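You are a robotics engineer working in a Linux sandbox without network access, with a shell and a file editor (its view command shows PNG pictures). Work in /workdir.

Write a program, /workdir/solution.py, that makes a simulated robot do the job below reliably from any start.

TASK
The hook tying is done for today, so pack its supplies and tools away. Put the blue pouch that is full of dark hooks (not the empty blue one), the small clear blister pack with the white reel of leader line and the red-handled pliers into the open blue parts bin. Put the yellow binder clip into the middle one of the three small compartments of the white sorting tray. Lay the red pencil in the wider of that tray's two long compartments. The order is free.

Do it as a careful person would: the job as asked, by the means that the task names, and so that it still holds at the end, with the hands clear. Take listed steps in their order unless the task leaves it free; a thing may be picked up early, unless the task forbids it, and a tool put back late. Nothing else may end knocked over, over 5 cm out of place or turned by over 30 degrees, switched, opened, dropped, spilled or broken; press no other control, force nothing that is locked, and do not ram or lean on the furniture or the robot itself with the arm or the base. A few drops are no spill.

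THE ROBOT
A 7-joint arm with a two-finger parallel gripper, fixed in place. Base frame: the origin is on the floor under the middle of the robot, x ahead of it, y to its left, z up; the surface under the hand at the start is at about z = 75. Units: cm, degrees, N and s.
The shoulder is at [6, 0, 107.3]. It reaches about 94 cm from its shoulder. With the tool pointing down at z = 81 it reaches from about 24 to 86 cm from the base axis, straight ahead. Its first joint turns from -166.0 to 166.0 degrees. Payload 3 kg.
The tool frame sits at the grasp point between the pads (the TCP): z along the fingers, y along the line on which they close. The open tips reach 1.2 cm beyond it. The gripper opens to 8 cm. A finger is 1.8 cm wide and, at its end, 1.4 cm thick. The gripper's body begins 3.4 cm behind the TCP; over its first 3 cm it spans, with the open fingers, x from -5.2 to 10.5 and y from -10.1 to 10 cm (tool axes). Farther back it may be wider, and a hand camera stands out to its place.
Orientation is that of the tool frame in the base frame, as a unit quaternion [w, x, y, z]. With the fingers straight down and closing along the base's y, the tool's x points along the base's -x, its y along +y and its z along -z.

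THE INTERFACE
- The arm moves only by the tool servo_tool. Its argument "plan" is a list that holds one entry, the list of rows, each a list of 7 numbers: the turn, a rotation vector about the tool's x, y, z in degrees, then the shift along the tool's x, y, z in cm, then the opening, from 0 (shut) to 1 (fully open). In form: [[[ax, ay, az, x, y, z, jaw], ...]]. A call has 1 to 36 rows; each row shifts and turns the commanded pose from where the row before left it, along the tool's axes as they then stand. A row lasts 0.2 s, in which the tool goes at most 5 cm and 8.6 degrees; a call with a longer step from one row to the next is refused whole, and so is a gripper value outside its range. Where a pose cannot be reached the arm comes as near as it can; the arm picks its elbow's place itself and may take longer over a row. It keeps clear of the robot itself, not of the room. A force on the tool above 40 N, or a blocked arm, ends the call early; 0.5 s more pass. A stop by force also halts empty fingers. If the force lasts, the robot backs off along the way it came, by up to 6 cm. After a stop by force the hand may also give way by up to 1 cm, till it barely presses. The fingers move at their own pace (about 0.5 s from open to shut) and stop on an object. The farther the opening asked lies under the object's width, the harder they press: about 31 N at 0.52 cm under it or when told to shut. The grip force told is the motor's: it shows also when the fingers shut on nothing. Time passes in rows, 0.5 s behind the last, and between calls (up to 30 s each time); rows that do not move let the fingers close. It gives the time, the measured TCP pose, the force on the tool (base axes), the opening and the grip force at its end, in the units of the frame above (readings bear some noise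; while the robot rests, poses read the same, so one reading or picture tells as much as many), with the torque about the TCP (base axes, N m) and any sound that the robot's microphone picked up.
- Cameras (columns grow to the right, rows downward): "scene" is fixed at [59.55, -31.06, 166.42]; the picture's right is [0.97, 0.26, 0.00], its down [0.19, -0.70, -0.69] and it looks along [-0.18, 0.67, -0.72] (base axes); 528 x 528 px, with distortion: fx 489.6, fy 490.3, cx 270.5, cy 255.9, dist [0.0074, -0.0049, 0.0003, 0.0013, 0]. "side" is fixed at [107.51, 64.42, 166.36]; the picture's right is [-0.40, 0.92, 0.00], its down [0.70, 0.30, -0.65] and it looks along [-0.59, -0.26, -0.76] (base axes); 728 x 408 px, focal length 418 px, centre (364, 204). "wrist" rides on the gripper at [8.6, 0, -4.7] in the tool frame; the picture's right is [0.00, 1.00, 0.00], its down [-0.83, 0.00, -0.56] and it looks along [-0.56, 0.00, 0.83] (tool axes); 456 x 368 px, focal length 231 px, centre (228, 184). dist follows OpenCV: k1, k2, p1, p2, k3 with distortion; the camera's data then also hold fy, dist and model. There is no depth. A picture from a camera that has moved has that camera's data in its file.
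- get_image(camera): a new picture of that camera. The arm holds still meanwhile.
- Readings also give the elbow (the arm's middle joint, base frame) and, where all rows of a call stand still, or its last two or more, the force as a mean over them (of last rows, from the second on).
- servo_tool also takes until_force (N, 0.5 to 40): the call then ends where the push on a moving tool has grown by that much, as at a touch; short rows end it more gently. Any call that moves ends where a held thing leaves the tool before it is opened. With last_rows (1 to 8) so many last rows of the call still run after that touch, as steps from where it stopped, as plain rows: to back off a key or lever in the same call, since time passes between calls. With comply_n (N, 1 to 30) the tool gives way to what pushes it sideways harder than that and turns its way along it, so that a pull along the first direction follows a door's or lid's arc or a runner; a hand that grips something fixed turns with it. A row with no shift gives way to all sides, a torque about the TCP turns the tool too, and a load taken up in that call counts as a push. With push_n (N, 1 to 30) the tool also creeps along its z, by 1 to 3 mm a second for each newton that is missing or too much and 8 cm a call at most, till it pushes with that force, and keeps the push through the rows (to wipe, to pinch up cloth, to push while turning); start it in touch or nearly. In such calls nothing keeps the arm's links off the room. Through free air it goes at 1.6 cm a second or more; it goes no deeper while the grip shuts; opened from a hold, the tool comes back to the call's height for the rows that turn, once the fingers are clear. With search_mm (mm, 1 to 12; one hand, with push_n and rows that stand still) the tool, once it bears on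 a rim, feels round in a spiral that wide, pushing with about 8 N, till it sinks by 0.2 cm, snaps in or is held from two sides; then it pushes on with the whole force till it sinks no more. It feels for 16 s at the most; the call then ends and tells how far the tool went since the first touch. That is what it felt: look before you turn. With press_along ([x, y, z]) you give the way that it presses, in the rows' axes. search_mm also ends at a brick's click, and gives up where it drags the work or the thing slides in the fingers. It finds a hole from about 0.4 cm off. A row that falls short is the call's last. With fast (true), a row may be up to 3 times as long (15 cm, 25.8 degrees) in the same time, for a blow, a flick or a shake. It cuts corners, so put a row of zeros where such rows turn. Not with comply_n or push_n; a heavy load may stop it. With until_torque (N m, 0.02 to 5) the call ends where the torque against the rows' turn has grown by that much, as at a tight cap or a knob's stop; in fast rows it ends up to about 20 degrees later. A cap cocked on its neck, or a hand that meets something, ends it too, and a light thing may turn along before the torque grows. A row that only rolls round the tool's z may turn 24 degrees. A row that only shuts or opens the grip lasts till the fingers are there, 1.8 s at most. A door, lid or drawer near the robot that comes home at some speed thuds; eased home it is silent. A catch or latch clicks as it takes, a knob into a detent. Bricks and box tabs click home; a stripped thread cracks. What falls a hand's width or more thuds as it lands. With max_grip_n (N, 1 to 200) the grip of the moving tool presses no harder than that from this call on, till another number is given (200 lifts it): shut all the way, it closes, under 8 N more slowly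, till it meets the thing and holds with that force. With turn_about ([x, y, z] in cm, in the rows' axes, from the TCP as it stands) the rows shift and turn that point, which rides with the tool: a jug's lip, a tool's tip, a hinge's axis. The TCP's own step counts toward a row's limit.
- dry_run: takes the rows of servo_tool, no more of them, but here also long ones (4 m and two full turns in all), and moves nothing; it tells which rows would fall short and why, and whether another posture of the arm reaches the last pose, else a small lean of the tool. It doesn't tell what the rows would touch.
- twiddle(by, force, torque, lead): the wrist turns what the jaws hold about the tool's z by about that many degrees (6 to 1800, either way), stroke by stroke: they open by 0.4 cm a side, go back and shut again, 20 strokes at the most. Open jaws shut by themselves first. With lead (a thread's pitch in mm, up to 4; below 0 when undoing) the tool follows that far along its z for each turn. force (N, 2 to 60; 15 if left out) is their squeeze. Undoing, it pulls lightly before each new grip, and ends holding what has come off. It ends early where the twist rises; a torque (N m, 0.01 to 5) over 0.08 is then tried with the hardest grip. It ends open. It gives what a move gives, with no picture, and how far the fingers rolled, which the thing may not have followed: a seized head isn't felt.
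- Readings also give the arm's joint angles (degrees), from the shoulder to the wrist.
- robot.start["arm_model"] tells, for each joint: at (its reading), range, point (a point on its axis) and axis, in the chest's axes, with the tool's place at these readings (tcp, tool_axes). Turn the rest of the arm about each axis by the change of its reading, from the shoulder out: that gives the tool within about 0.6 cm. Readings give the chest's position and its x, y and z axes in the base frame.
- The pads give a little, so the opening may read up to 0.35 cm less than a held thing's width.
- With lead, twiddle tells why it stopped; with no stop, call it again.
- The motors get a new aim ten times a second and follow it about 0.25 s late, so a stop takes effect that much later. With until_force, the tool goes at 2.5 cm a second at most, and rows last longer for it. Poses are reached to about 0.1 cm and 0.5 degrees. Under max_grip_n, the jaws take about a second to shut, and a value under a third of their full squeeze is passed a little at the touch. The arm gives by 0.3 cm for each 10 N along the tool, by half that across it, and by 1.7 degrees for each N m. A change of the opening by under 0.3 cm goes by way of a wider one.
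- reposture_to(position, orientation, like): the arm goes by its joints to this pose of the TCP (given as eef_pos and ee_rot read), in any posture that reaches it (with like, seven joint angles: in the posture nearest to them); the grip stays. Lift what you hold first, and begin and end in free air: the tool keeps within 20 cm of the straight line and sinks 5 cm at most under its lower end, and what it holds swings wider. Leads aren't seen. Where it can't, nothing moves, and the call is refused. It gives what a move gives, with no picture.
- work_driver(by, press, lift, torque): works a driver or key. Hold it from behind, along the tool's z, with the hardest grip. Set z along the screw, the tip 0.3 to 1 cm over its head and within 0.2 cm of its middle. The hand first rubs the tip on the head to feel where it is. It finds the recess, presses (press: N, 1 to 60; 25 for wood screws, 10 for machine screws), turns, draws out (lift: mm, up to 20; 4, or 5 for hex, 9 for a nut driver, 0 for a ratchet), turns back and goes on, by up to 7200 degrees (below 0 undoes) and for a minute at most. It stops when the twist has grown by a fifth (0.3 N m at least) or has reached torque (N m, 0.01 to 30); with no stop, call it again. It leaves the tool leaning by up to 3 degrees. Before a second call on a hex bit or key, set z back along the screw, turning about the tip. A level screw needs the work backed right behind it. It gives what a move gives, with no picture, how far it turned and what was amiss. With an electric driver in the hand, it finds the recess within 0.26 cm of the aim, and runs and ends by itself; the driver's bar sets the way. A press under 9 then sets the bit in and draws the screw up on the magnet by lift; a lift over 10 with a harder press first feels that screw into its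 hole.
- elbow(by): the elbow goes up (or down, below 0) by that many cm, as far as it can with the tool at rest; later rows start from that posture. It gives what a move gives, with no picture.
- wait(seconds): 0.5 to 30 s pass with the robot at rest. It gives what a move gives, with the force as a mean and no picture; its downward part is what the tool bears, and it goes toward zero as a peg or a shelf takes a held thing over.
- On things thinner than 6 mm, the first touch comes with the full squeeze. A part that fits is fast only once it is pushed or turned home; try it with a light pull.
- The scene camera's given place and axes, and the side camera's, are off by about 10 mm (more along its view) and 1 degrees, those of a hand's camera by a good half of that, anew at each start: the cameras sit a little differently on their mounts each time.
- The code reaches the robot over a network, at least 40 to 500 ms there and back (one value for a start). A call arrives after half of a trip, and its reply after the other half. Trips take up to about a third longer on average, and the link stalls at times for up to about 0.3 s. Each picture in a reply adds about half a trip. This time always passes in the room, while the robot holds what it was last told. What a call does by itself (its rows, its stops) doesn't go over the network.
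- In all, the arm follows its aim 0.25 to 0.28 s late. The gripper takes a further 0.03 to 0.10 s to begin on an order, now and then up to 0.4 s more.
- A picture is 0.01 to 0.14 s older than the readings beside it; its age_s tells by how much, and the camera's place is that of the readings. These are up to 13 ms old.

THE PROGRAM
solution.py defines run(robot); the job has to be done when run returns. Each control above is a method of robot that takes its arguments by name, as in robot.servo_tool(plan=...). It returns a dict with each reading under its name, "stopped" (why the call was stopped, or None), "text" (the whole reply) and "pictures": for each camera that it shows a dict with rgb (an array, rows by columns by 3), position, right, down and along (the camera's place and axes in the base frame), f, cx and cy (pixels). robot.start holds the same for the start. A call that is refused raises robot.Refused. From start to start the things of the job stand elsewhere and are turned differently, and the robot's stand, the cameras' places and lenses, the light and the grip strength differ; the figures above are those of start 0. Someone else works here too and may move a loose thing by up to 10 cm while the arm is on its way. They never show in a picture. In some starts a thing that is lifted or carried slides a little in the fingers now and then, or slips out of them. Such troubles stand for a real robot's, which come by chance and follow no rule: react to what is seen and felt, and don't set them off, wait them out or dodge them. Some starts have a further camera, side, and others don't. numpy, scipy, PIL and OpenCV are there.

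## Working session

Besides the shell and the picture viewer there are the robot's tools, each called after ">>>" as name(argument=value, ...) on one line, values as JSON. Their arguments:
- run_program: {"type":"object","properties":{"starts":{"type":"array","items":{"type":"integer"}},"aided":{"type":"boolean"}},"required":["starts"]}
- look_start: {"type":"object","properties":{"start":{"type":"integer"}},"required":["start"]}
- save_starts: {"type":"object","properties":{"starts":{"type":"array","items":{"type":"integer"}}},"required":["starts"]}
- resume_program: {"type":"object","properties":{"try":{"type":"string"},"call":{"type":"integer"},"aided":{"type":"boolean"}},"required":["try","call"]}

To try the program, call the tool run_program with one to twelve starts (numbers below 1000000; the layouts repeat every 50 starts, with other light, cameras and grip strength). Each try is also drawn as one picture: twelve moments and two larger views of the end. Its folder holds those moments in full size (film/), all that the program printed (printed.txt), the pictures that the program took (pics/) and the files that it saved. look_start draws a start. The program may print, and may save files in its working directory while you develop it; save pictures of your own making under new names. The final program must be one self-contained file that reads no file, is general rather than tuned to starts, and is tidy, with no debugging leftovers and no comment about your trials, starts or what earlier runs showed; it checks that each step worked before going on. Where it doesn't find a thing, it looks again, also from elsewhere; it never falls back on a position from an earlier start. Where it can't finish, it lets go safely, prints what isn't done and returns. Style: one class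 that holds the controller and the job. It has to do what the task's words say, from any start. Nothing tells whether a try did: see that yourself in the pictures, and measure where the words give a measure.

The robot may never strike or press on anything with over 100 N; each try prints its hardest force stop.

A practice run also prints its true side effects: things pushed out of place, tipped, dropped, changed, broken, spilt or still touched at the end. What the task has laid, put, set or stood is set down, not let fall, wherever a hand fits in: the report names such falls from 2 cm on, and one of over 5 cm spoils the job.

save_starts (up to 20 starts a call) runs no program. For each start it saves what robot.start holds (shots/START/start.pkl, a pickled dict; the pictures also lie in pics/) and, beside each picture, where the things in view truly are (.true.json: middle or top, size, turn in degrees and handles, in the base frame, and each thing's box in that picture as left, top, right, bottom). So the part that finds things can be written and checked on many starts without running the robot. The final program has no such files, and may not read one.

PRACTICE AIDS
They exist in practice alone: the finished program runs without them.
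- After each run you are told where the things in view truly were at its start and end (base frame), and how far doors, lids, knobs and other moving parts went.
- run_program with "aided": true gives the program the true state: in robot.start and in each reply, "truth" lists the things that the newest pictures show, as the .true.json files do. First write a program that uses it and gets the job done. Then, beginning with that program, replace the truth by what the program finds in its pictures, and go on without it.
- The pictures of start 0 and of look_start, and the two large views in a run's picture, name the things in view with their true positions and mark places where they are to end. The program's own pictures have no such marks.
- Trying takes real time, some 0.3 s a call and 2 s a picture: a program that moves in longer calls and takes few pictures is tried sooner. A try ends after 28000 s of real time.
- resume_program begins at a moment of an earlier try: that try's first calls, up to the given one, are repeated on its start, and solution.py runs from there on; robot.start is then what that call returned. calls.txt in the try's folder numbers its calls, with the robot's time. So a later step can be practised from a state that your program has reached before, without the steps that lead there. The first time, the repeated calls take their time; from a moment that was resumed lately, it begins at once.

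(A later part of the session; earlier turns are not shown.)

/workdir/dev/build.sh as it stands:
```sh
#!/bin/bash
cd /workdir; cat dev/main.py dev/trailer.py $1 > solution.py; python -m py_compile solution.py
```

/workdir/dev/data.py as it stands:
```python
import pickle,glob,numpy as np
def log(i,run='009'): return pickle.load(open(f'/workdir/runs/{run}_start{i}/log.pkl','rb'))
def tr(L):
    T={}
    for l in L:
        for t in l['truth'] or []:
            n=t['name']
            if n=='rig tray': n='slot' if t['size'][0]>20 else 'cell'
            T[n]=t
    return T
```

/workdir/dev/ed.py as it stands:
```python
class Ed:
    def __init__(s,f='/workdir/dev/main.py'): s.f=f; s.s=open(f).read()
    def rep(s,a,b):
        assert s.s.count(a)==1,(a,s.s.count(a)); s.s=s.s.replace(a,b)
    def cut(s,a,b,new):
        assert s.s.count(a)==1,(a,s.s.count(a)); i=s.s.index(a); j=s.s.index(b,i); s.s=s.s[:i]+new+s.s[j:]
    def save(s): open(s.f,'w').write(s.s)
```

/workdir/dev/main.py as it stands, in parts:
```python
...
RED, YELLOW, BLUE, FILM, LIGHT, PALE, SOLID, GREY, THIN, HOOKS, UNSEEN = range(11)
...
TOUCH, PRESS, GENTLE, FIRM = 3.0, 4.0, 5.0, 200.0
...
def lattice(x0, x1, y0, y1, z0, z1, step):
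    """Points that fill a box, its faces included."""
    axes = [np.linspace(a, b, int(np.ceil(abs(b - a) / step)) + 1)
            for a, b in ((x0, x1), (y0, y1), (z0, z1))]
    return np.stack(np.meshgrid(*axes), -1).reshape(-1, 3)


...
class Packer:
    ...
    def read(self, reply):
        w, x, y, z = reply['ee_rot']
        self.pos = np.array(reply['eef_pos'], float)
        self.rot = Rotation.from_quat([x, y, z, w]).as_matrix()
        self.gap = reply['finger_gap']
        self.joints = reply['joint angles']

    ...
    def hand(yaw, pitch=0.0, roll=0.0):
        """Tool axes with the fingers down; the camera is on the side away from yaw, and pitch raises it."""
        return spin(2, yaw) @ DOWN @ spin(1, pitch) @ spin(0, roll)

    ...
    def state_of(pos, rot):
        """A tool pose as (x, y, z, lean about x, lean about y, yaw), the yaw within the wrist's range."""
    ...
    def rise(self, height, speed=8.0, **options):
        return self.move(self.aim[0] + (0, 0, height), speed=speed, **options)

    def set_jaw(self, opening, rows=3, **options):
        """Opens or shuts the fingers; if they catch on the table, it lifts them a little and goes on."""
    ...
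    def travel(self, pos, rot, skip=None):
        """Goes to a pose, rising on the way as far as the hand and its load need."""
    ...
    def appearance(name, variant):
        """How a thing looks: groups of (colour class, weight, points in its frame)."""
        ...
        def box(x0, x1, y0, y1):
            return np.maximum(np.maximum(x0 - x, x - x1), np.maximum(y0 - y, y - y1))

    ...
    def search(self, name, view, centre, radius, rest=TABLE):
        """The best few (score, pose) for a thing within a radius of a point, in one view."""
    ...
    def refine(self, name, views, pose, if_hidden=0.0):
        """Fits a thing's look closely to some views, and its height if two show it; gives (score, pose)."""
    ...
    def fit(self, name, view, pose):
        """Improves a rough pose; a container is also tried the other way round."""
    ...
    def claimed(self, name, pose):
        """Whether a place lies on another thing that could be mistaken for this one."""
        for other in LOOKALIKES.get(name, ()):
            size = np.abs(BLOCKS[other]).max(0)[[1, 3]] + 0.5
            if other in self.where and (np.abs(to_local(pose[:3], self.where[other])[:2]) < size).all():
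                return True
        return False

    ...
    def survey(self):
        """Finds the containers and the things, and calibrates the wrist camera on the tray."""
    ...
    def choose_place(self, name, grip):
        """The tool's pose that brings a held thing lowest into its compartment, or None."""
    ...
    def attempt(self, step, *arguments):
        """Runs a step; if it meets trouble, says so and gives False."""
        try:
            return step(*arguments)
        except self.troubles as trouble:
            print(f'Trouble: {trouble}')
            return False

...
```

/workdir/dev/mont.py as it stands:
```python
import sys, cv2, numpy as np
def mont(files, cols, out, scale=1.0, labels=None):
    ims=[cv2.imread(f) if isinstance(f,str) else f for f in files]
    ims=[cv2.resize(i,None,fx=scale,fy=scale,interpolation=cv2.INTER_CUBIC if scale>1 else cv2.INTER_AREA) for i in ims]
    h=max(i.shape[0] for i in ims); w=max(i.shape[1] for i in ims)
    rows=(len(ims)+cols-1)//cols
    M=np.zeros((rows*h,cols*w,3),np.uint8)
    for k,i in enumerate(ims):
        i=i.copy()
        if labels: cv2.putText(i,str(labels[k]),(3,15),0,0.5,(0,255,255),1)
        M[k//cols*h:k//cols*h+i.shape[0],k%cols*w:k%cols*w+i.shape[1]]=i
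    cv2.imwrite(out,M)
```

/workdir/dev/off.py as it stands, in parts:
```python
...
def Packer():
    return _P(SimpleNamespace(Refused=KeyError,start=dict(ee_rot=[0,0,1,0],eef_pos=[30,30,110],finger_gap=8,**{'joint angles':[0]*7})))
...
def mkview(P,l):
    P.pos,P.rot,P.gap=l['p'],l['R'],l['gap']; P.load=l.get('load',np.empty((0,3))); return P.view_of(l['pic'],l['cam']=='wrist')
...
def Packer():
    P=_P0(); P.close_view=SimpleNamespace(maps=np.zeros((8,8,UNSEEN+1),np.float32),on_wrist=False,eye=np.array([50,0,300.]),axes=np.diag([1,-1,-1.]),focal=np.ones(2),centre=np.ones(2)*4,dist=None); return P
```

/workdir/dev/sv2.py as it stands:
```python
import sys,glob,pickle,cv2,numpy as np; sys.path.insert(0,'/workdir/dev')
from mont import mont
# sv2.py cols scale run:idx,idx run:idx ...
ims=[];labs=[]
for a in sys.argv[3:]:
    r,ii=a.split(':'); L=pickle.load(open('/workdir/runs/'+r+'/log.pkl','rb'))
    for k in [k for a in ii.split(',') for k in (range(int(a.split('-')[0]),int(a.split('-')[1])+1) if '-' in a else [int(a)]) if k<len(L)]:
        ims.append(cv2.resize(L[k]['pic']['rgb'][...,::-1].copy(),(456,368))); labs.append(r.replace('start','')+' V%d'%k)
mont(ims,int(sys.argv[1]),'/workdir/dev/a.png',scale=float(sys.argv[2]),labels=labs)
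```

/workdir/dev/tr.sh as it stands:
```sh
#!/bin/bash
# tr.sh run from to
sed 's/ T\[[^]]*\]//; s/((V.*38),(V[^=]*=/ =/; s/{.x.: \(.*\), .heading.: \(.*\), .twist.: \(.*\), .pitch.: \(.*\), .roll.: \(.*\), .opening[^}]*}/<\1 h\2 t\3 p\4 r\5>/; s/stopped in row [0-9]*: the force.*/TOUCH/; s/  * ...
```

```bash
cd /workdir/dev && export OMP_NUM_THREADS=1 OPENBLAS_NUM_THREADS=1; cat > x14.py <<'E'
from off import *
import glob
cases=pickle.load(open('crumpled.pkl','rb'))
views=[]
for r,k,c,top,dist,l in cases:
    P=Packer(); P.where=dict(l['where']); P.mount=l['mount']; views.append((P,mkview(P,l)))
neg=[]
for d in sorted(glob.glob('/workdir/runs/033*')):
    L=pickle.load(open(d+'/log.pkl','rb'))
    for k,l in list(enumerate(L))[-12:]:
        if l['cam']=='wrist' and not len(l['load']) and l['p'][2]>88:
            P=Packer(); P.where=dict(l['where']); P.mount=l['mount']; v=mkview(P,l)
            neg.append((P,v,v.eye+v.axes[2]*(75-v.eye[2])/v.axes[2][2],d[-8:],k))
grid=lattice(-10,10,-10,10,0,0,0.3); rr=np.hypot(grid[:,0],grid[:,1])
def band(c,w,a,b,z): return c,w,grid[(rr>a)&(rr<=b)]+(0,0,z)
for f,h in ((1.4,.8),(1.7,.45),(1.9,.35)):
    look=[band(FILM,f,-1,4.3,2.3),band(FILM,-1.0,6.0,8.5,2.3),band(HOOKS,h,-1,3.0,2.3)]
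    out={'far':[],'near':[]}
    for (P,v),(r,k,c,top,dist,l) in zip(views,cases):
        P.look_of=lambda name:look
        s,p=P.refine('pouch',[v],np.r_[c[:2],75,0],if_hidden=np.nan)
        out['far' if dist>24 else 'near'].append((s,np.hypot(*(p-np.r_[c,0])[:2])))
    for kk,a in out.items():
        a=np.array(a); a=a[~np.isnan(a[:,0])]
        print(f,h,kk,len(a),'score',np.percentile(a[:,0],[0,5,25,50]),'err',np.percentile(a[:,1],[50,90,100]))
    fp=[]
    for P,v,c,r,k in neg:
        P.look_of=lambda name:look
        for s,p in P.search('pouch',v,c,22):
            if s>0.2 and not P.claimed('pouch',p):
                s,p=P.refine('pouch',[v],p)
                fp.append((round(float(s),2),P.claimed('pouch',p),r,k,p[:2].round(0).tolist()))
    print(len(neg),sorted(fp)[::-1][:6])
E
python3 x14.py
```

```text
1.4 0.8 far 52 score [0.66 0.77 0.89 1.04] err [0.52 0.84 1.15]
1.4 0.8 near 67 score [0.52 0.64 0.73 0.85] err [0.7  1.32 3.46]
61 [(0.8, False, 'start130', 47, [96.0, -45.0]), (0.69, False, '_start84', 38, [76.0, 46.0]), (0.68, False, '_start82', 42, [83.0, 47.0]), (0.68, False, '_start63', 38, [87.0, 43.0]), (0.67, False, '_start83', 43, [83.0, 46.0]), (0.67, False, '_start73', 43, [92.0, -21.0])]
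1.7 0.45 far 52 score [0.55 0.63 0.81 0.91] err [0.47 0.8  1.08]
1.7 0.45 near 67 score [0.52 0.59 0.7  0.8 ] err [0.71 1.45 2.4 ]
61 [(0.45, False, 'start130', 47, [96.0, -45.0]), (0.39, False, '_start84', 38, [76.0, 46.0]), (0.38, False, '_start83', 43, [83.0, 46.0]), (0.38, False, '_start82', 42, [83.0, 47.0]), (0.38, False, '_start73', 43, [92.0, -21.0]), (0.38, False, '_start72', 38, [83.0, 47.0])]
1.9 0.35 far 52 score [0.53 0.62 0.82 0.94] err [0.45 0.81 1.13]
1.9 0.35 near 67 score [0.52 0.62 0.72 0.84] err [0.75 1.52 2.54]
61 [(0.35, False, '_start73', 43, [96.0, -4.0]), (0.3, False, '_start84', 38, [76.0, 46.0]), (0.3, False, '_start82', 42, [83.0, 47.0]), (0.3, False, '_start63', 38, [87.0, 43.0]), (0.29, False, '_start83', 43, [83.0, 46.0]), (0.29, False, '_start73', 43, [92.0, -21.0])]
```

```bash
cd /workdir && cat > dev/e31.py <<'E'
import sys; sys.path.insert(0,'/workdir/dev')
from ed import Ed
e=Ed()
e.cut('''        if name == 'pouch':
            lump = np.hypot(x, y)''','''        if name == 'clip':
            wires''','''        if name == 'pouch':
            return [band(FILM, 0.8, radius, 2.8, 5.2, 1.0), band(FILM, -0.8, radius, 8.0, 9.5, 1.0),
                    band(HOOKS, 0.45, radius, -1, 2.8, 1.6), band(BLUE, -0.55, radius, -1, 2.2, 1.6)]
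        if name == 'crumpled pouch':
            return [band(FILM, 1.85, radius, -1, 4.3, 2.3), band(FILM, -1.0, radius, 6.0, 8.5, 2.3),
                    band(HOOKS, 0.42, radius, -1, 3.0, 2.3)]
        if name == 'empty pouch':
            return [band(FILM, 1.35, radius, -1, 4.6, 0.5), band(FILM, -1.2, radius, 5.5, 8.5, 0.5)]
''')
e.rep('''        x, y = grid[:, 0], grid[:, 1]
''','''        x, y = grid[:, 0], grid[:, 1]
        radius = np.hypot(x, y)
''')
e.rep('''            card, reel, z = box(-3.1, 3.1, -4.4, 4.4), np.hypot(x, y), 1.9 if variant else 0.3
''','''            card, z = box(-3.1, 3.1, -4.4, 4.4), 1.9 if variant else 0.3
''')
e.rep('band(LIGHT, 0.2, reel, -1, 1.8, 1.7)','band(LIGHT, 0.2, radius, -1, 1.8, 1.7)')
e.cut('''        """How a thing looks now. Once''','''    def search(''','''        """How a thing looks now. Once handled, the pouch is told from the empty one only by its place."""
        handled = name == 'pouch' and self.crumpled and 'empty pouch' in self.where
        return self.appearance('crumpled pouch' if handled else name, self.variant[name])

''')
e.rep('''            results += [(*self.fit(name, view, pose), variant) if score > 0.2 else (0.0, pose, variant)
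                        for score, pose in self.search(name, view, centre, radius, rest)[:2]
                        if not self.claimed(name, pose)]
''','''            fits = [self.fit(name, view, pose) if score > 0.2 else (0.0, pose)
                    for score, pose in self.search(name, view, centre, radius, rest)[:2]]
            results += [(score, pose, variant) for score, pose in fits if not self.claimed(name, pose)]
''')
e.save()
E
python3 dev/e31.py && cat dev/x8.py && cat > dev/x15.py <<'E'

# ---- stress: the pouch is let go on the way three times, then the job goes on
_deliver = Packer.deliver
_left = [0.15, 0.3, 0.1]
def deliver(self, name, grip):
    if name == 'pouch' and _left:
        part = _left.pop(0)
        pos, rot = self.choose_place(name, grip)
        at = self.pos + part * (pos - self.pos)
        self.travel(np.array([*at[:2], 92.0]), self.hand(self.state_of(*self.aim)[5] + 20), skip=name)
        self.set_jaw(5.0)
        self.set_jaw(0.0)
        raise RuntimeError('let go for the test')
    return _deliver(self, name, grip)
Packer.deliver = deliver
def MAIN(P):
    P.survey()
    print('pouch packed', P.attempt(P.pack_away, 'pouch'))
E
dev/build.sh dev/x15.py
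```

```text
def MAIN(P):
    rng = np.random.default_rng(int(abs(P.robot.start['pictures']['scene']['position'][0]) * 1000))
    deliver = Packer.deliver; done = set()
    def drop(self, name, grip):
        if name in done: return deliver(self, name, grip)
        done.add(name); c = GOALS[name][0]; home = self.where[c]
        d = to_local(self.where[name][:3], home); half = np.array((7.5, 11.8) if c == 'bin' else (13, 8.5))
        k = int(np.argmax(np.abs(d[:2]) - half)); at = np.clip(d[:2], -half * .7, half * .7); at[k] = np.sign(d[k]) * (half[k] + rng.uniform(2.5, 5) + 2 * (name == 'pouch'))
        pos = to_base((*at, 22 if c == 'bin' else 10), home); now = self.state_of(*self.aim)[5]
        yaws = [y for y in home[3] + rng.uniform(-15, 15) + np.array([0, 180]) + 90 * (k == 0)]
        pitch = 60 if name == 'pouch' else 0
        if name == 'pouch': yaws = [bearing(pos) + rng.uniform(-20, 20)]
        for y in yaws:
            if self.reachable(pos, self.hand(y, pitch)): break
        self.travel(pos, self.hand(y, pitch), skip=name); self.set_jaw(self.gap + 3)
        self.set_jaw(0.0); raise RuntimeError('let go of the ' + name)
    Packer.deliver = drop
    P.do_job()
```

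>>> run_program(starts=[82,83,72,84,63,130], aided=true)

```text
start 82: the program ran to its end; ended at 422 s after 143 calls; force stops 0; side effects: none; picture: runs/035_start82/film.png
truly, at the start (base frame, cm): hook pouch middle [54.0, 56.8, 76.0]; leader line pack middle [39.2, 45.5, 76.0], turned -141.0 degrees; binder clip middle [25.9, 51.3, 75.4], turned -34.0 degrees; rig tray top [2.8, 62.9, 75.4], turned -44.0 degrees; pliers middle [56.1, 30.6, 75.8], turned 14.0 degrees; pencil middle [72.0, 48.6, 75.4], turned -133.0 degrees; rig tray top [7.0, 67.1, 75.4], turned -44.0 degrees; clip jaw middle [25.1, 51.9, 75.9], turned to -0.0 degrees (shut 0.0, open 24.0)
truly, at the end (base frame, cm): hook pouch middle [68.5, 11.5, 76.9]; blue bin top [66.8, 11.7, 75.4], turned -49.0 degrees; leader line pack middle [39.2, 45.5, 76.0], turned -141.0 degrees; binder clip middle [25.9, 51.3, 75.4], turned -34.0 degrees; rig tray top [2.8, 62.9, 75.4], turned -44.0 degrees; pliers middle [56.0, 30.6, 75.8], turned 14.0 degrees; pencil middle [72.0, 48.6, 75.4], turned -133.0 degrees; rig tray top [7.0, 67.1, 75.4], turned -44.0 degrees; parts bin middle [66.8, 11.7, 81.2], turned -49.0 degrees; single fishing line middle [93.9, 34.0, 75.0]
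truly, parts that move: clip jaw turns from 0 (shut) to 24 (open) degrees: -0 at the start, -0 to -0 on the way, -0 at the end
Trouble: let go for the test
Trouble: let go for the test
Trouble: let go for the test
pouch packed True

start 83: the program ran to its end; ended at 356 s after 163 calls; force stops 1, the hardest at 40 N; side effects: none; picture: runs/035_start83/film.png
truly, at the start (base frame, cm): hook pouch middle [54.0, 56.8, 76.0]; blue bin top [79.8, 14.0, 75.4], turned -152.0 degrees; leader line pack middle [42.8, 43.9, 76.0], turned 20.0 degrees; binder clip middle [23.9, 42.9, 75.4], turned -109.0 degrees; rig tray top [16.3, 54.6, 75.4], turned 48.0 degrees; pliers middle [34.8, 30.0, 75.8], turned -19.0 degrees; pencil middle [74.7, 41.6, 75.4], turned 176.0 degrees; rig tray top [11.8, 58.6, 75.4], turned 48.0 degrees
truly, at the end (base frame, cm): hook pouch middle [93.5, 17.4, 77.0]; blue bin top [79.8, 14.0, 75.4], turned -152.0 degrees; leader line pack middle [42.8, 43.9, 76.0], turned 20.0 degrees; rig tray top [16.3, 54.6, 75.4], turned 48.0 degrees; pliers middle [34.8, 30.0, 75.8], turned -19.0 degrees; pencil middle [74.7, 42.0, 75.4], turned 176.0 degrees; rig tray top [11.8, 58.6, 75.4], turned 48.0 degrees; parts bin middle [79.8, 14.0, 81.2], turned -152.0 degrees; single fishing line middle [93.9, 34.0, 75.0]; buried line of the bundle middle [106.9, 29.6, 75.0]; buried line of the bundle middle [106.8, 30.0, 75.0]; buried line of the bundle middle [107.3, 29.7, 75.0]; buried line of the bundle middle [107.5, 29.8, 75.0]; buried line of the bundle middle [107.9, 30.0, 75.0]; buried line of the bundle middle [107.9, 30.1, 75.0]; buried line of the bundle middle [108.5, 29.7, 75.0]
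truly, parts that move: clip jaw turns from 0 (shut) to 24 (open) degrees: -0 at the start, -0 to -0 on the way, -0 at the end; hook box lid turns from 0 (shut) to 160 (open) degrees: -0 at the start, -0 to -0 on the way, -0 at the end
Trouble: let go for the test
Trouble: let go for the test
Trouble: let go for the test
Trouble: there is no room to get at the pouch
Trouble: there is no room to get at the pouch
Trouble: there is no room to get at the pouch
Trouble: there is no room to get at the pouch
pouch packed False

start 72: the program ran to its end; ended at 251 s after 121 calls; force stops 0; side effects: none; picture: runs/035_start72/film.png
truly, at the start (base frame, cm): hook pouch middle [54.0, 56.8, 76.0]; leader line pack middle [29.1, 45.3, 76.0], turned 23.0 degrees; binder clip middle [39.9, 42.7, 75.4], turned -30.0 degrees; rig tray top [8.0, 58.9, 75.4], turned -96.0 degrees; pliers middle [47.1, 24.1, 75.8], turned 62.0 degrees; pencil middle [68.3, 46.1, 75.5], turned 13.0 degrees; rig tray top [13.9, 58.3, 75.4], turned -96.0 degrees; clip jaw middle [39.0, 43.2, 75.9], turned to -0.0 degrees (shut 0.0, open 24.0); parts bin middle [69.8, 14.0, 81.2], turned 31.0 degrees
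truly, at the end (base frame, cm): hook pouch middle [70.1, 14.2, 76.8]; blue bin top [69.8, 14.0, 75.4], turned 31.0 degrees; leader line pack middle [29.1, 45.3, 76.0], turned 23.0 degrees; binder clip middle [39.9, 42.7, 75.4], turned -30.0 degrees; rig tray top [8.0, 58.9, 75.4], turned -96.0 degrees; pliers middle [47.1, 24.1, 75.8], turned 62.0 degrees; pencil middle [68.2, 46.5, 75.5], turned 12.0 degrees; rig tray top [13.9, 58.3, 75.4], turned -96.0 degrees; parts bin middle [69.8, 14.0, 81.2], turned 31.0 degrees; single fishing line middle [93.9, 34.0, 75.0]
truly, parts that move: clip jaw turns from 0 (shut) to 24 (open) degrees: -0 at the start, -0 to -0 on the way, -0 at the end
Trouble: let go for the test
Trouble: let go for the test
Trouble: let go for the test
pouch packed True

start 84: the program ran to its end; ended at 285 s after 119 calls; force stops 0; side effects: none; picture: runs/035_start84/film.png
truly, at the start (base frame, cm): hook pouch middle [46.9, 56.8, 76.0]; blue bin top [68.0, 9.4, 75.4], turned -177.0 degrees; leader line pack middle [36.4, 40.8, 76.0], turned -115.0 degrees; binder clip middle [25.4, 34.5, 75.4], turned 178.0 degrees; rig tray top [5.8, 59.7, 75.4], turned 66.0 degrees; pliers middle [31.8, 24.9, 75.8], turned 52.0 degrees; pencil middle [59.0, 38.8, 75.4], turned -66.0 degrees; rig tray top [0.4, 62.1, 75.4], turned 66.0 degrees; clip jaw middle [26.4, 34.5, 75.9], turned to -0.0 degrees (shut 0.0, open 24.0)
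truly, at the end (base frame, cm): hook pouch middle [67.8, 7.7, 77.4]; blue bin top [68.0, 9.4, 75.4], turned -177.0 degrees; leader line pack middle [36.4, 40.8, 76.0], turned -115.0 degrees; binder clip middle [25.4, 34.5, 75.4], turned 178.0 degrees; rig tray top [5.8, 59.7, 75.4], turned 66.0 degrees; pliers middle [31.8, 24.9, 75.8], turned 52.0 degrees; pencil middle [59.5, 39.0, 75.4], turned -66.0 degrees; rig tray top [0.4, 62.1, 75.4], turned 66.0 degrees; parts bin middle [68.0, 9.4, 81.2], turned -177.0 degrees; single fishing line middle [86.8, 34.0, 75.0]
truly, parts that move: clip jaw turns from 0 (shut) to 24 (open) degrees: -0 at the start, -0 to -0 on the way, -0 at the end
Trouble: let go for the test
Trouble: let go for the test
Trouble: let go for the test
pouch packed True

start 63: the program ran to its end; ended at 307 s after 135 calls; force stops 0; side effects: none; picture: runs/035_start63/film.png
truly, at the start (base frame, cm): hook pouch middle [57.5, 53.2, 76.0]; blue bin top [75.9, 9.6, 75.4], turned -68.0 degrees; leader line pack middle [29.6, 44.7, 76.0], turned -147.0 degrees; binder clip middle [44.8, 46.1, 75.4], turned 159.0 degrees; rig tray top [11.1, 61.3, 75.4], turned -147.0 degrees; pliers middle [33.0, 27.4, 75.8], turned -30.0 degrees; pencil middle [77.4, 46.4, 75.4], turned 79.0 degrees; rig tray top [14.3, 56.3, 75.4], turned -147.0 degrees; sorting tray middle [13.2, 58.1, 76.7], turned -147.0 degrees; clip jaw middle [45.7, 45.7, 75.9], turned to -0.0 degrees (shut 0.0, open 24.0)
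truly, at the end (base frame, cm): hook pouch middle [73.0, 8.2, 77.5]; blue bin top [75.9, 9.6, 75.4], turned -68.0 degrees; leader line pack middle [29.6, 44.7, 76.0], turned -147.0 degrees; binder clip middle [44.8, 46.1, 75.4], turned 159.0 degrees; rig tray top [11.1, 61.3, 75.4], turned -147.0 degrees; pliers middle [33.0, 27.4, 75.8], turned -30.0 degrees; pencil middle [77.4, 46.4, 75.4], turned 79.0 degrees; rig tray top [14.3, 56.3, 75.4], turned -147.0 degrees; parts bin middle [75.9, 9.6, 81.2], turned -68.0 degrees; single fishing line middle [97.5, 30.4, 75.0]
truly, parts that move: clip jaw turns from 0 (shut) to 24 (open) degrees: -0 at the start, -0 to -0 on the way, -0 at the end
Trouble: let go for the test
Trouble: let go for the test
Trouble: no proper hold on the pouch
Trouble: let go for the test
pouch packed True

start 130: the program ran to its end; ended at 278 s after 118 calls; force stops 0; side effects: none; picture: runs/035_start130/film.png
truly, at the start (base frame, cm): hook pouch middle [78.3, 6.9, 76.0]; blue bin top [61.0, -32.6, 75.4], turned 42.0 degrees; leader line pack middle [59.8, 3.7, 76.0], turned -30.0 degrees; binder clip middle [41.8, 13.1, 75.4], turned -116.0 degrees; rig tray top [55.2, 44.1, 75.4], turned 98.0 degrees; pliers middle [43.1, -5.2, 75.8], turned 59.0 degrees; pencil middle [76.5, -35.5, 75.4], turned 91.0 degrees; rig tray top [49.3, 43.3, 75.4], turned 98.0 degrees; clip jaw middle [42.2, 14.0, 75.9], turned to -0.0 degrees (shut 0.0, open 24.0); sorting tray middle [51.4, 43.6, 76.7], turned 98.0 degrees
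truly, at the end (base frame, cm): hook pouch middle [62.8, -33.5, 77.9]; blue bin top [61.0, -32.6, 75.4], turned 42.0 degrees; leader line pack middle [59.8, 3.7, 76.0], turned -30.0 degrees; binder clip middle [41.8, 13.1, 75.4], turned -116.0 degrees; rig tray top [55.2, 44.1, 75.4], turned 98.0 degrees; pliers middle [43.1, -5.2, 75.8], turned 59.0 degrees; pencil middle [76.5, -35.5, 75.4], turned 91.0 degrees; rig tray top [49.3, 43.3, 75.4], turned 98.0 degrees; parts bin middle [61.0, -32.6, 81.2], turned 42.0 degrees; single fishing line middle [90.4, -37.4, 75.0]
truly, parts that move: clip jaw turns from 0 (shut) to 24 (open) degrees: -0 at the start, -0 to -0 on the way, -0 at the end
Trouble: let go for the test
Trouble: let go for the test
Trouble: let go for the test
pouch packed True
```

```bash
cd /workdir && W=150 dev/tr.sh 035_start83 | awk '/^survey = /{f=1} f{print}' | grep -v "fit_bin\|choose_place\|^find =\|> choose_grip\|match(bin\|> find(bin" | head -78 | tail -56; python3 - <<'E'
import pickle
L=pickle.load(open('runs/035_start83/log.pkl','rb'))
last=None
for k,v in enumerate(L):
    for t in v.get('truth') or []:
        if t['name']=='hook pouch' and t['centre']!=last and k>16: print(k,v['tag'],t['centre'],end='; '); last=t['centre']
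E
```

```text
 #55 t132 p[58.43, 50.01, 97.84] g4.01 F[0.5, 0.1, -0.2] q[45, 36, -2, 78, 1, 64, -8] 
 #56 t135 p[79.0, 18.17, 102.21] g7.99 F[-0.4, 0.4, 1.1] q[29, 47, -12, 57, -24, 82, -75] 
> find(pouch)
 #58 t140 p[51.62, 59.43, 95.04] g7.99 F[0.1, 0.1, 0.0] q[61, 54, -1, 53, -31, 85, -64] 
 match(pouch,V22,[54.64 55.92 75. 0.99],14) = (1.08,[58.37 50.49 75. -0.86])
 #60 t143 p[60.48, 48.08, 98.39] g7.99 F[0.3, 0.3, -0.2] q[41, 37, 4, 76, -18, 68, -78] 
 match(pouch,V23,[58.37 50.49 75. -0.86],14) = (1.12,[58.58 49.08 75. 2.37])
choose_grip = <0 h0 t0 p0 r0>
> pick(pouch,<0 h0 t0 p0 r0>)
 #62 t150 p[58.72, 49.1, 85.16] g7.99 F[0.6, -0.4, -0.4] q[51, 45, -10, 83, 9, 51, 36] 
 #64 t154 p[58.18, 49.48, 79.37] g7.99 F[-0.4, 0.2, 0.3] q[52, 51, -10, 82, 11, 46, 35] 
 #66 t157 p[58.21, 49.36, 76.99] g7.99 F[0.0, 0.0, 1.2] q[51, 54, -10, 81, 11, 45, 35] TOUCH
 #67 t159 p[58.21, 49.43, 76.92] g7.97 F[-1.7, -1.5, 9.0] q[51, 54, -10, 81, 11, 44, 35] 
 #68 t164 p[58.25, 49.38, 76.96] g2.35 F[0.5, -0.2, 5.6] q[51, 54, -9, 81, 11, 44, 35] 
 #69 t166 p[58.22, 49.31, 78.77] g2.31 F[0.6, -1.2, -0.2] q[51, 52, -10, 82, 11, 45, 35] 
 #70 t169 p[58.2, 49.36, 84.77] g2.26 F[0.7, 0.3, -0.2] q[51, 45, -10, 84, 10, 50, 36] 
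> deliver(pouch,<0 h0 t0 p0 r0>)
 #72 t172 p[64.32, 39.17, 91.98] g1.41 F[-0.3, -0.5, -1.0] q[41, 36, -9, 88, 6, 55, 8] 
 #73 t174 p[64.32, 39.19, 91.99] g5.00 F[-0.1, 0.7, -0.2] q[41, 36, -9, 88, 6, 55, 8] 
 #74 t178 p[64.37, 39.18, 91.94] g0.03 F[-0.5, -1.1, -0.4] q[41, 36, -8, 88, 6, 55, 8] 
! deliver RuntimeError('let go for the test')
> recover(pouch)
 #75 t179 p[64.37, 39.18, 91.94] g0.03 F[-0.5, 0.2, -0.5] q[41, 36, -8, 88, 6, 55, 8] 
 #76 t181 p[64.37, 39.18, 91.94] g4.01 F[-0.4, 0.3, -0.5] q[41, 36, -8, 88, 6, 55, 8] 
 #77 t183 p[64.36, 39.29, 97.98] g4.01 F[-0.4, 0.1, 0.3] q[41, 32, -9, 86, 5, 61, 9] 
 #78 t187 p[78.79, 18.23, 102.16] g8.01 F[0.2, 0.6, -0.4] q[29, 46, -12, 59, -24, 80, -76] 
> find(pouch)
 #80 t191 p[58.41, 50.18, 95.04] g8.01 F[-0.1, 0.5, 0.7] q[53, 53, -3, 55, -26, 89, -55] 
 match(pouch,V28,[60.23 46.03 74.91 1.83],14) = (1.14,[62.96 37.25 75. 1.22])
 #82 t194 p[64.1, 34.1, 98.37] g8.01 F[0.5, -0.5, -0.6] q[35, 28, -2, 91, -14, 63, -71] 
 match(pouch,V29,[62.96 37.25 75. 1.22],14) = (0.95,[63.39 36.58 75. 2.42])
choose_grip = <0 h15 t0 p0 r0>
> pick(pouch,<0 h15 t0 p0 r0>)
 #84 t200 p[63.31, 36.58, 85.14] g8.01 F[-0.6, 0.7, 0.3] q[42, 39, -11, 96, 9, 45, 9] 
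 #86 t203 p[63.48, 36.5, 79.46] g8.01 F[-0.2, 0.3, -0.3] q[40, 45, -9, 94, 10, 40, 6] 
 #88 t205 p[63.46, 36.43, 77.07] g8.01 F[0.2, 0.0, 0.9] q[40, 47, -8, 94, 10, 38, 6] 
 #89 t208 p[63.42, 36.55, 76.37] g8.01 F[0.1, 0.6, 1.5] q[39, 48, -8, 93, 10, 38, 6] TOUCH
 #90 t210 p[63.42, 36.6, 76.34] g8.01 F[0.2, 0.3, 2.9] q[39, 48, -8, 93, 10, 38, 5] 
 #91 t215 p[63.45, 36.67, 76.39] g2.00 F[0.5, 1.5, 4.7] q[40, 48, -8, 93, 10, 38, 6] 
 #92 t217 p[63.45, 36.56, 78.09] g1.83 F[0.6, 0.4, 0.5] q[40, 46, -8, 94, 9, 39, 6] 
 #93 t220 p[63.48, 36.54, 84.16] g1.49 F[0.6, -0.3, -0.8] q[40, 40, -9, 95, 8, 45, 7] 
> deliver(pouch,<0 h15 t0 p0 r0>)
 #95 t223 p[65.03, 34.51, 91.84] g1.49 F[0.9, -0.2, -0.3] q[35, 33, -6, 94, 4, 52, -12] 
 #96 t225 p[64.93, 34.54, 91.81] g4.99 F[-0.8, 0.2, -0.2] q[35, 32, -6, 94, 4, 52, -12] 
 #97 t229 p[64.97, 34.52, 91.82] g0.91 F[0.4, 0.4, -0.2] q[35, 33, -6, 94, 4, 52, -12] 
! deliver RuntimeError('let go for the test')
> recover(pouch)
 #98 t230 p[64.97, 34.52, 91.82] g0.90 F[-0.1, -0.4, 0.1] q[35, 33, -6, 94, 4, 52, -12] 
 #99 t232 p[64.93, 34.51, 94.81] g0.88 F[-0.2, -0.1, -0.4] q[35, 30, -6, 93, 4, 55, -12] 
 #100 t235 p[63.4, 36.58, 81.06] g0.88 F[-0.7, 0.8, 0.5] q[40, 43, -8, 95, 8, 42, 6] 
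 #101 t238 p[63.36, 36.58, 77.86] g0.54 F[-1.4, -0.1, 1.8] q[39, 46, -7, 94, 9, 39, 6] TOUCH
 #102 t240 p[63.37, 36.57, 77.88] g4.50 F[0.6, -0.5, 0.1] q[39, 46, -7, 94, 9, 39, 6] 
 #103 t242 p[63.44, 36.54, 83.83] g4.50 F[0.3, 0.2, 0.1] q[39, 40, -8, 95, 7, 44, 7] 
 #104 t246 p[78.92, 18.29, 102.23] g7.98 F[0.7, -0.7, -0.5] q[28, 48, -11, 56, -25, 83, -74] 
> find(pouch)
 #106 t249 p[62.52, 41.01, 95.37] g7.98 F[-0.3, -1.1, -0.1] q[46, 47, -4, 65, -24, 87, -51] 
17 #38 [54.0, 56.8, 76.0]; 20 #49 [54.7, 55.9, 83.7]; 21 #57 [58.4, 49.8, 76.7]; 26 #71 [59.1, 50.0, 84.6]; 27 #79 [63.3, 37.1, 76.9]; 32 #94 [63.7, 36.8, 84.8]; 33 #105 [64.2, 37.5, 76.3]; 36 #111 [64.2, 37.4, 76.3]; 37 #120 [63.8, 37.5, 85.1]; 38 #122 [78.1, 15.8, 98.0]; 39 #127 [81.1, 17.3, 99.0]; 40 #129 [81.8, 13.2, 98.9]; 41 #131 [81.2, 17.1, 98.4]; 42 #133 [80.0, 19.5, 93.9]; 43 #135 [83.6, 7.4, 95.2]; 44 #137 [93.5, 17.4, 77.0]; 
```

```bash
cd /workdir && W=170 dev/tr.sh 035_start83 | awk '/#111 |#112 /{f=1} f{print}' | grep -v "fit_bin\|^find =\|> choose_grip\|> find(bin" | head -42; python3 dev/sv2.py 4 0.7 035_start83:37-44
```

```text
 #112 t261 p[64.03, 37.76, 77.21] g7.98 F[0.0, -0.1, -0.3] q[36, 49, -4, 90, 5, 40, -6] 
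 #113 t263 p[63.93, 37.82, 76.26] g7.98 F[0.0, 0.5, -0.9] q[36, 50, -4, 90, 5, 40, -6] TOUCH
 #114 t265 p[64.03, 37.74, 76.24] g7.97 F[-0.6, -0.5, 4.2] q[36, 50, -4, 90, 5, 39, -5] 
 #115 t267 p[63.97, 37.7, 76.24] g6.26 F[-0.6, -1.0, -0.1] q[36, 50, -4, 90, 5, 39, -5] TOUCH
 #116 t268 p[63.97, 37.77, 76.34] g3.95 F[0.0, 0.3, -0.8] q[36, 50, -4, 90, 5, 40, -5] 
 #117 t270 p[63.97, 37.76, 76.32] g2.06 F[0.4, 0.1, 0.2] q[36, 50, -4, 90, 5, 40, -5] 
 #118 t272 p[64.01, 37.78, 78.27] g1.81 F[0.1, -0.5, 0.1] q[36, 47, -4, 91, 4, 41, -5] 
 #119 t274 p[64.04, 37.79, 84.32] g1.47 F[0.9, -0.1, -1.4] q[37, 41, -4, 92, 4, 46, -5] 
> deliver(pouch,<0 h30 t0 p0 r0>)
 choose_place(pouch,<0 h30 t0 p0 r0>) = ([78.56 16.17 82.78],R)
 #121 t279 p[78.56, 16.2, 97.32] g1.42 F[0.0, 0.8, 0.4] q[18, 41, -8, 72, 6, 66, -18] 
 #123 t287 p[78.57, 16.22, 82.75] g1.38 F[-0.3, 0.0, 0.0] q[18, 52, -8, 75, 8, 53, -19] 
 #124 t288 p[78.57, 16.22, 82.74] g5.39 F[-0.3, -0.1, -0.8] q[18, 52, -8, 75, 8, 53, -19] 
 #125 t291 p[78.54, 16.27, 97.04] g5.39 F[0.1, -0.5, -0.4] q[18, 41, -8, 72, 6, 66, -18] 
> lies_in_place(pouch)
 #126 t295 p[79.05, 18.5, 100.17] g7.98 F[-0.3, 0.2, -1.1] q[27, 50, -9, 55, -25, 83, -71] 
 match(bin,V39,[ 79.74 13.96 75. 208.03],12) = (0.71,[ 79.74 13.97 74.89 208.12])
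 shows_inside(pouch,V39) = False
 #128 t298 p[79.75, 14.9, 100.42] g7.98 F[0.2, -0.4, -1.1] q[21, 51, -8, 50, -18, 86, -69] 
 match(bin,V40,[ 79.74 13.97 74.89 208.12],12) = (0.70,[ 79.67 13.8 74.42 208.14])
 shows_inside(pouch,V40) = False
 #130 t301 p[79.04, 18.31, 99.6] g7.98 F[-0.3, 0.1, 0.5] q[27, 50, -9, 56, -26, 82, -71] 
 match(bin,V41,[ 79.67 13.8 74.42 208.14],12) = (0.68,[ 79.71 13.97 74.89 208.12])
 shows_inside(pouch,V41) = False
lies_in_place = False
> find(pouch)
 #132 t303 p[77.86, 20.71, 95.12] g7.98 F[-0.4, -0.2, -0.9] q[29, 51, -8, 59, -26, 79, -67] 
 match(pouch,V42,[78.56 16.17 75. 0. ],14) = (1.18,[94.89 17.73 75. 3.19])
 #134 t307 p[83.23, 10.95, 97.48] g7.98 F[-0.7, 0.6, -0.1] q[11, 52, -7, 53, 5, 74, -32] 
 match(pouch,V43,[94.89 17.73 75. 3.19],14) = (1.08,[97.71 22.72 75. 28.95])
 #136 t313 p[89.15, 23.32, 96.36] g7.98 F[-0.7, 0.5, -0.2] q[18, 56, 0, 55, -30, 45, -122] 
 match(pouch,V44,[97.71 22.72 75. 28.95],14) = (1.02,[92.9 17.53 75. 0.07])
 #138 t316 p[89.63, 16.65, 99.51] g7.98 F[-0.1, 0.4, 0.0] q[7, 55, 9, 50, -20, 54, -146] 
 match(pouch,V45,[92.9 17.53 75. 0.07],14) = (1.08,[92.75 17.38 75. -0.94])
> push_free(pouch)
 ! choose_push RuntimeError('there is no room to get at the pouch')
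! push_free RuntimeError('there is no room to get at the pouch')
> recover(pouch)
 #140 t319 p[89.58, 16.61, 105.5] g7.98 F[0.4, 0.2, -0.4] q[8, 56, 10, 40, -19, 64, -149] 
 #141 t321 p[75.86, 16.47, 102.26] g7.98 F[0.4, 0.7, 0.7] q[20, 23, -4, 101, -39, 38, -103] 
 match(bin,V46,[ 79.71 13.97 74.89 208.12],14) = (0.99,[ 79.76 13.94 74.91 208.02])
> find(pouch)
```

View /workdir/dev/a.png

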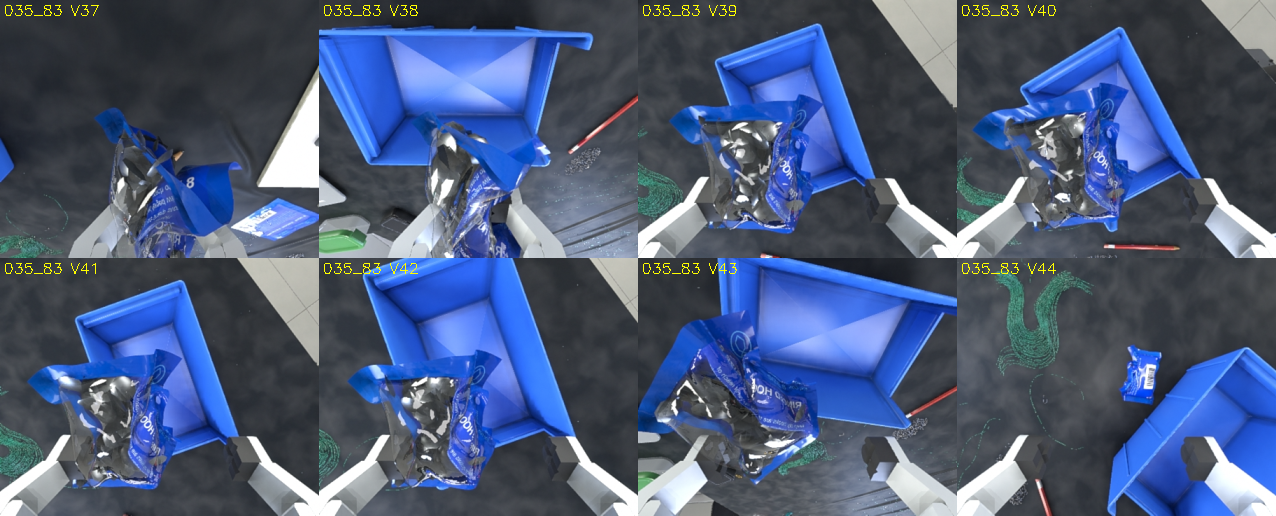

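```bash
cd /workdir && sed -n 120,127p runs/035_start83/calls.txt && cat > dev/x16.py <<'E'

def MAIN(P):
    def tell(tag):
        o = P.robot.get_image(camera='wrist')
        print(tag, [t['centre'] for t in o['truth'] if t['name'] == 'hook pouch'], P.pos.round(1))
    P.jaw = 5.4
    tell('start')
    P.rise(-9.0, speed=2.5, until_force=TOUCH); tell('down')
    for k in range(3):
        rows = [[0, 0, 0, 0, 0, dz, 5.4 / 8] for dz in (-6, 0, 6, 0) * 2]
        P.read(P.robot.servo_tool(plan=[rows], fast=True)); tell('flick')
    P.set_jaw(0.0, max_grip_n=GENTLE); P.set_jaw(7.0); tell('jaws')
    P.rise(9.0); tell('up')
E
dev/build.sh dev/x16.py
```

```text
120 274.7 s get_image
121 279.1 s servo_tool
122 279.4 s get_image
123 286.7 s servo_tool
124 288.4 s servo_tool
125 291.2 s servo_tool
126 295.1 s servo_tool
127 295.4 s get_image
```

>>> resume_program(try="035_start83", call=125, aided=true)

```text
start 83: the program ran to its end; ended at 312 s after 14 calls; force stops 2, the hardest at 40 N; side effects: none; picture: runs/036_start83/film.png
truly, at the start (base frame, cm): hook pouch middle [54.0, 56.8, 76.0]; blue bin top [79.8, 14.0, 75.4], turned -152.0 degrees; leader line pack middle [42.8, 43.9, 76.0], turned 20.0 degrees; binder clip middle [23.9, 42.9, 75.4], turned -109.0 degrees; rig tray top [16.3, 54.6, 75.4], turned 48.0 degrees; pliers middle [34.8, 30.0, 75.8], turned -19.0 degrees; pencil middle [74.7, 41.6, 75.4], turned 176.0 degrees; rig tray top [11.8, 58.6, 75.4], turned 48.0 degrees
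truly, at the end (base frame, cm): hook pouch middle [61.9, 47.6, 76.2]; blue bin top [79.8, 14.0, 75.4], turned -152.0 degrees; leader line pack middle [42.8, 43.9, 76.0], turned 20.0 degrees; rig tray top [16.3, 54.6, 75.4], turned 48.0 degrees; pliers middle [34.8, 30.0, 75.8], turned -19.0 degrees; pencil middle [74.7, 41.6, 75.4], turned 176.0 degrees; rig tray top [11.8, 58.6, 75.4], turned 48.0 degrees; parts bin middle [79.8, 14.0, 81.2], turned -152.0 degrees; single fishing line middle [93.9, 34.0, 75.0]; buried line of the bundle middle [106.9, 29.6, 75.0]; buried line of the bundle middle [106.8, 30.0, 75.0]; buried line of the bundle middle [107.3, 29.7, 75.0]; buried line of the bundle middle [107.9, 30.0, 75.0]; buried line of the bundle middle [109.3, 29.6, 75.0]; top line of the bundle middle [109.8, 32.7, 75.1]; buried line of the bundle middle [113.5, 30.3, 75.1]
truly, parts that move: clip jaw turns from 0 (shut) to 24 (open) degrees: -0 at the start, -0 to -0 on the way, -0 at the end
start [[61.9, 47.6, 76.2]] [78.5 16.2 97. ]
down [[61.9, 47.6, 76.2]] [78.6 16.2 88.2]
flick [[61.9, 47.6, 76.2]] [78.5 16.2 88.2]
flick [[61.9, 47.6, 76.2]] [78.3 15.9 88.4]
flick [[61.9, 47.6, 76.2]] [78.2 16.1 88.1]
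jaws [[61.9, 47.6, 76.2]] [78.2 16.1 88. ]
up [[61.9, 47.6, 76.2]] [78.4 16.1 97.1]
```

```bash
cd /workdir; ls; ls dev | head -100; wc -l dev/main.py; cat dev/build.sh
```

```text
__pycache__
dev
pics
runs
shots
solution.py
start0
a.png
b.png
base.py
binviews.py
build.sh
c.png
crumb.py
crumpled.pkl
data.py
droop.py
droop2.py
e1.py
e10.py
e11.py
e12.py
e13.py
e14.py
e15.py
e16.py
e17.py
e18.py
e19.py
e2.py
e20.py
e21.py
e22.py
e23.py
e3.py
e30.py
e31.py
e4.py
e5.py
e6.py
e7.py
e8.py
e9.py
ed.py
ends.py
hard.py
main.py
main_v1.py
main_v2.py
main_v3.py
main_v4.py
main_v5.py
main_v6.py
main_v7.py
mont.py
mounts.pkl
o1.txt
o2.txt
off.py
old
p.out
pg.py
res.py
show.py
slips.py
sv.py
sv2.py
t0.py
t1.py
t10.py
t11.py
t12.py
t13.py
t14.py
t15.py
t16.py
t17.py
t18.py
t19.py
t2.py
t20.py
t21.py
t22.py
t23.py
t24.py
t25.py
t3.py
t4.py
t5.py
t6.py
t7.py
t8.py
t9.py
tb.sh
tr.sh
trailer.py
truth.py
v0.py
x1.py
x10.py
x11.py
x12.py
x13.py
x14.py
x15.py
x16.py
x2.py
1226 dev/main.py
#!/bin/bash
cd /workdir; cat dev/main.py dev/trailer.py $1 > solution.py; python -m py_compile solution.py
```

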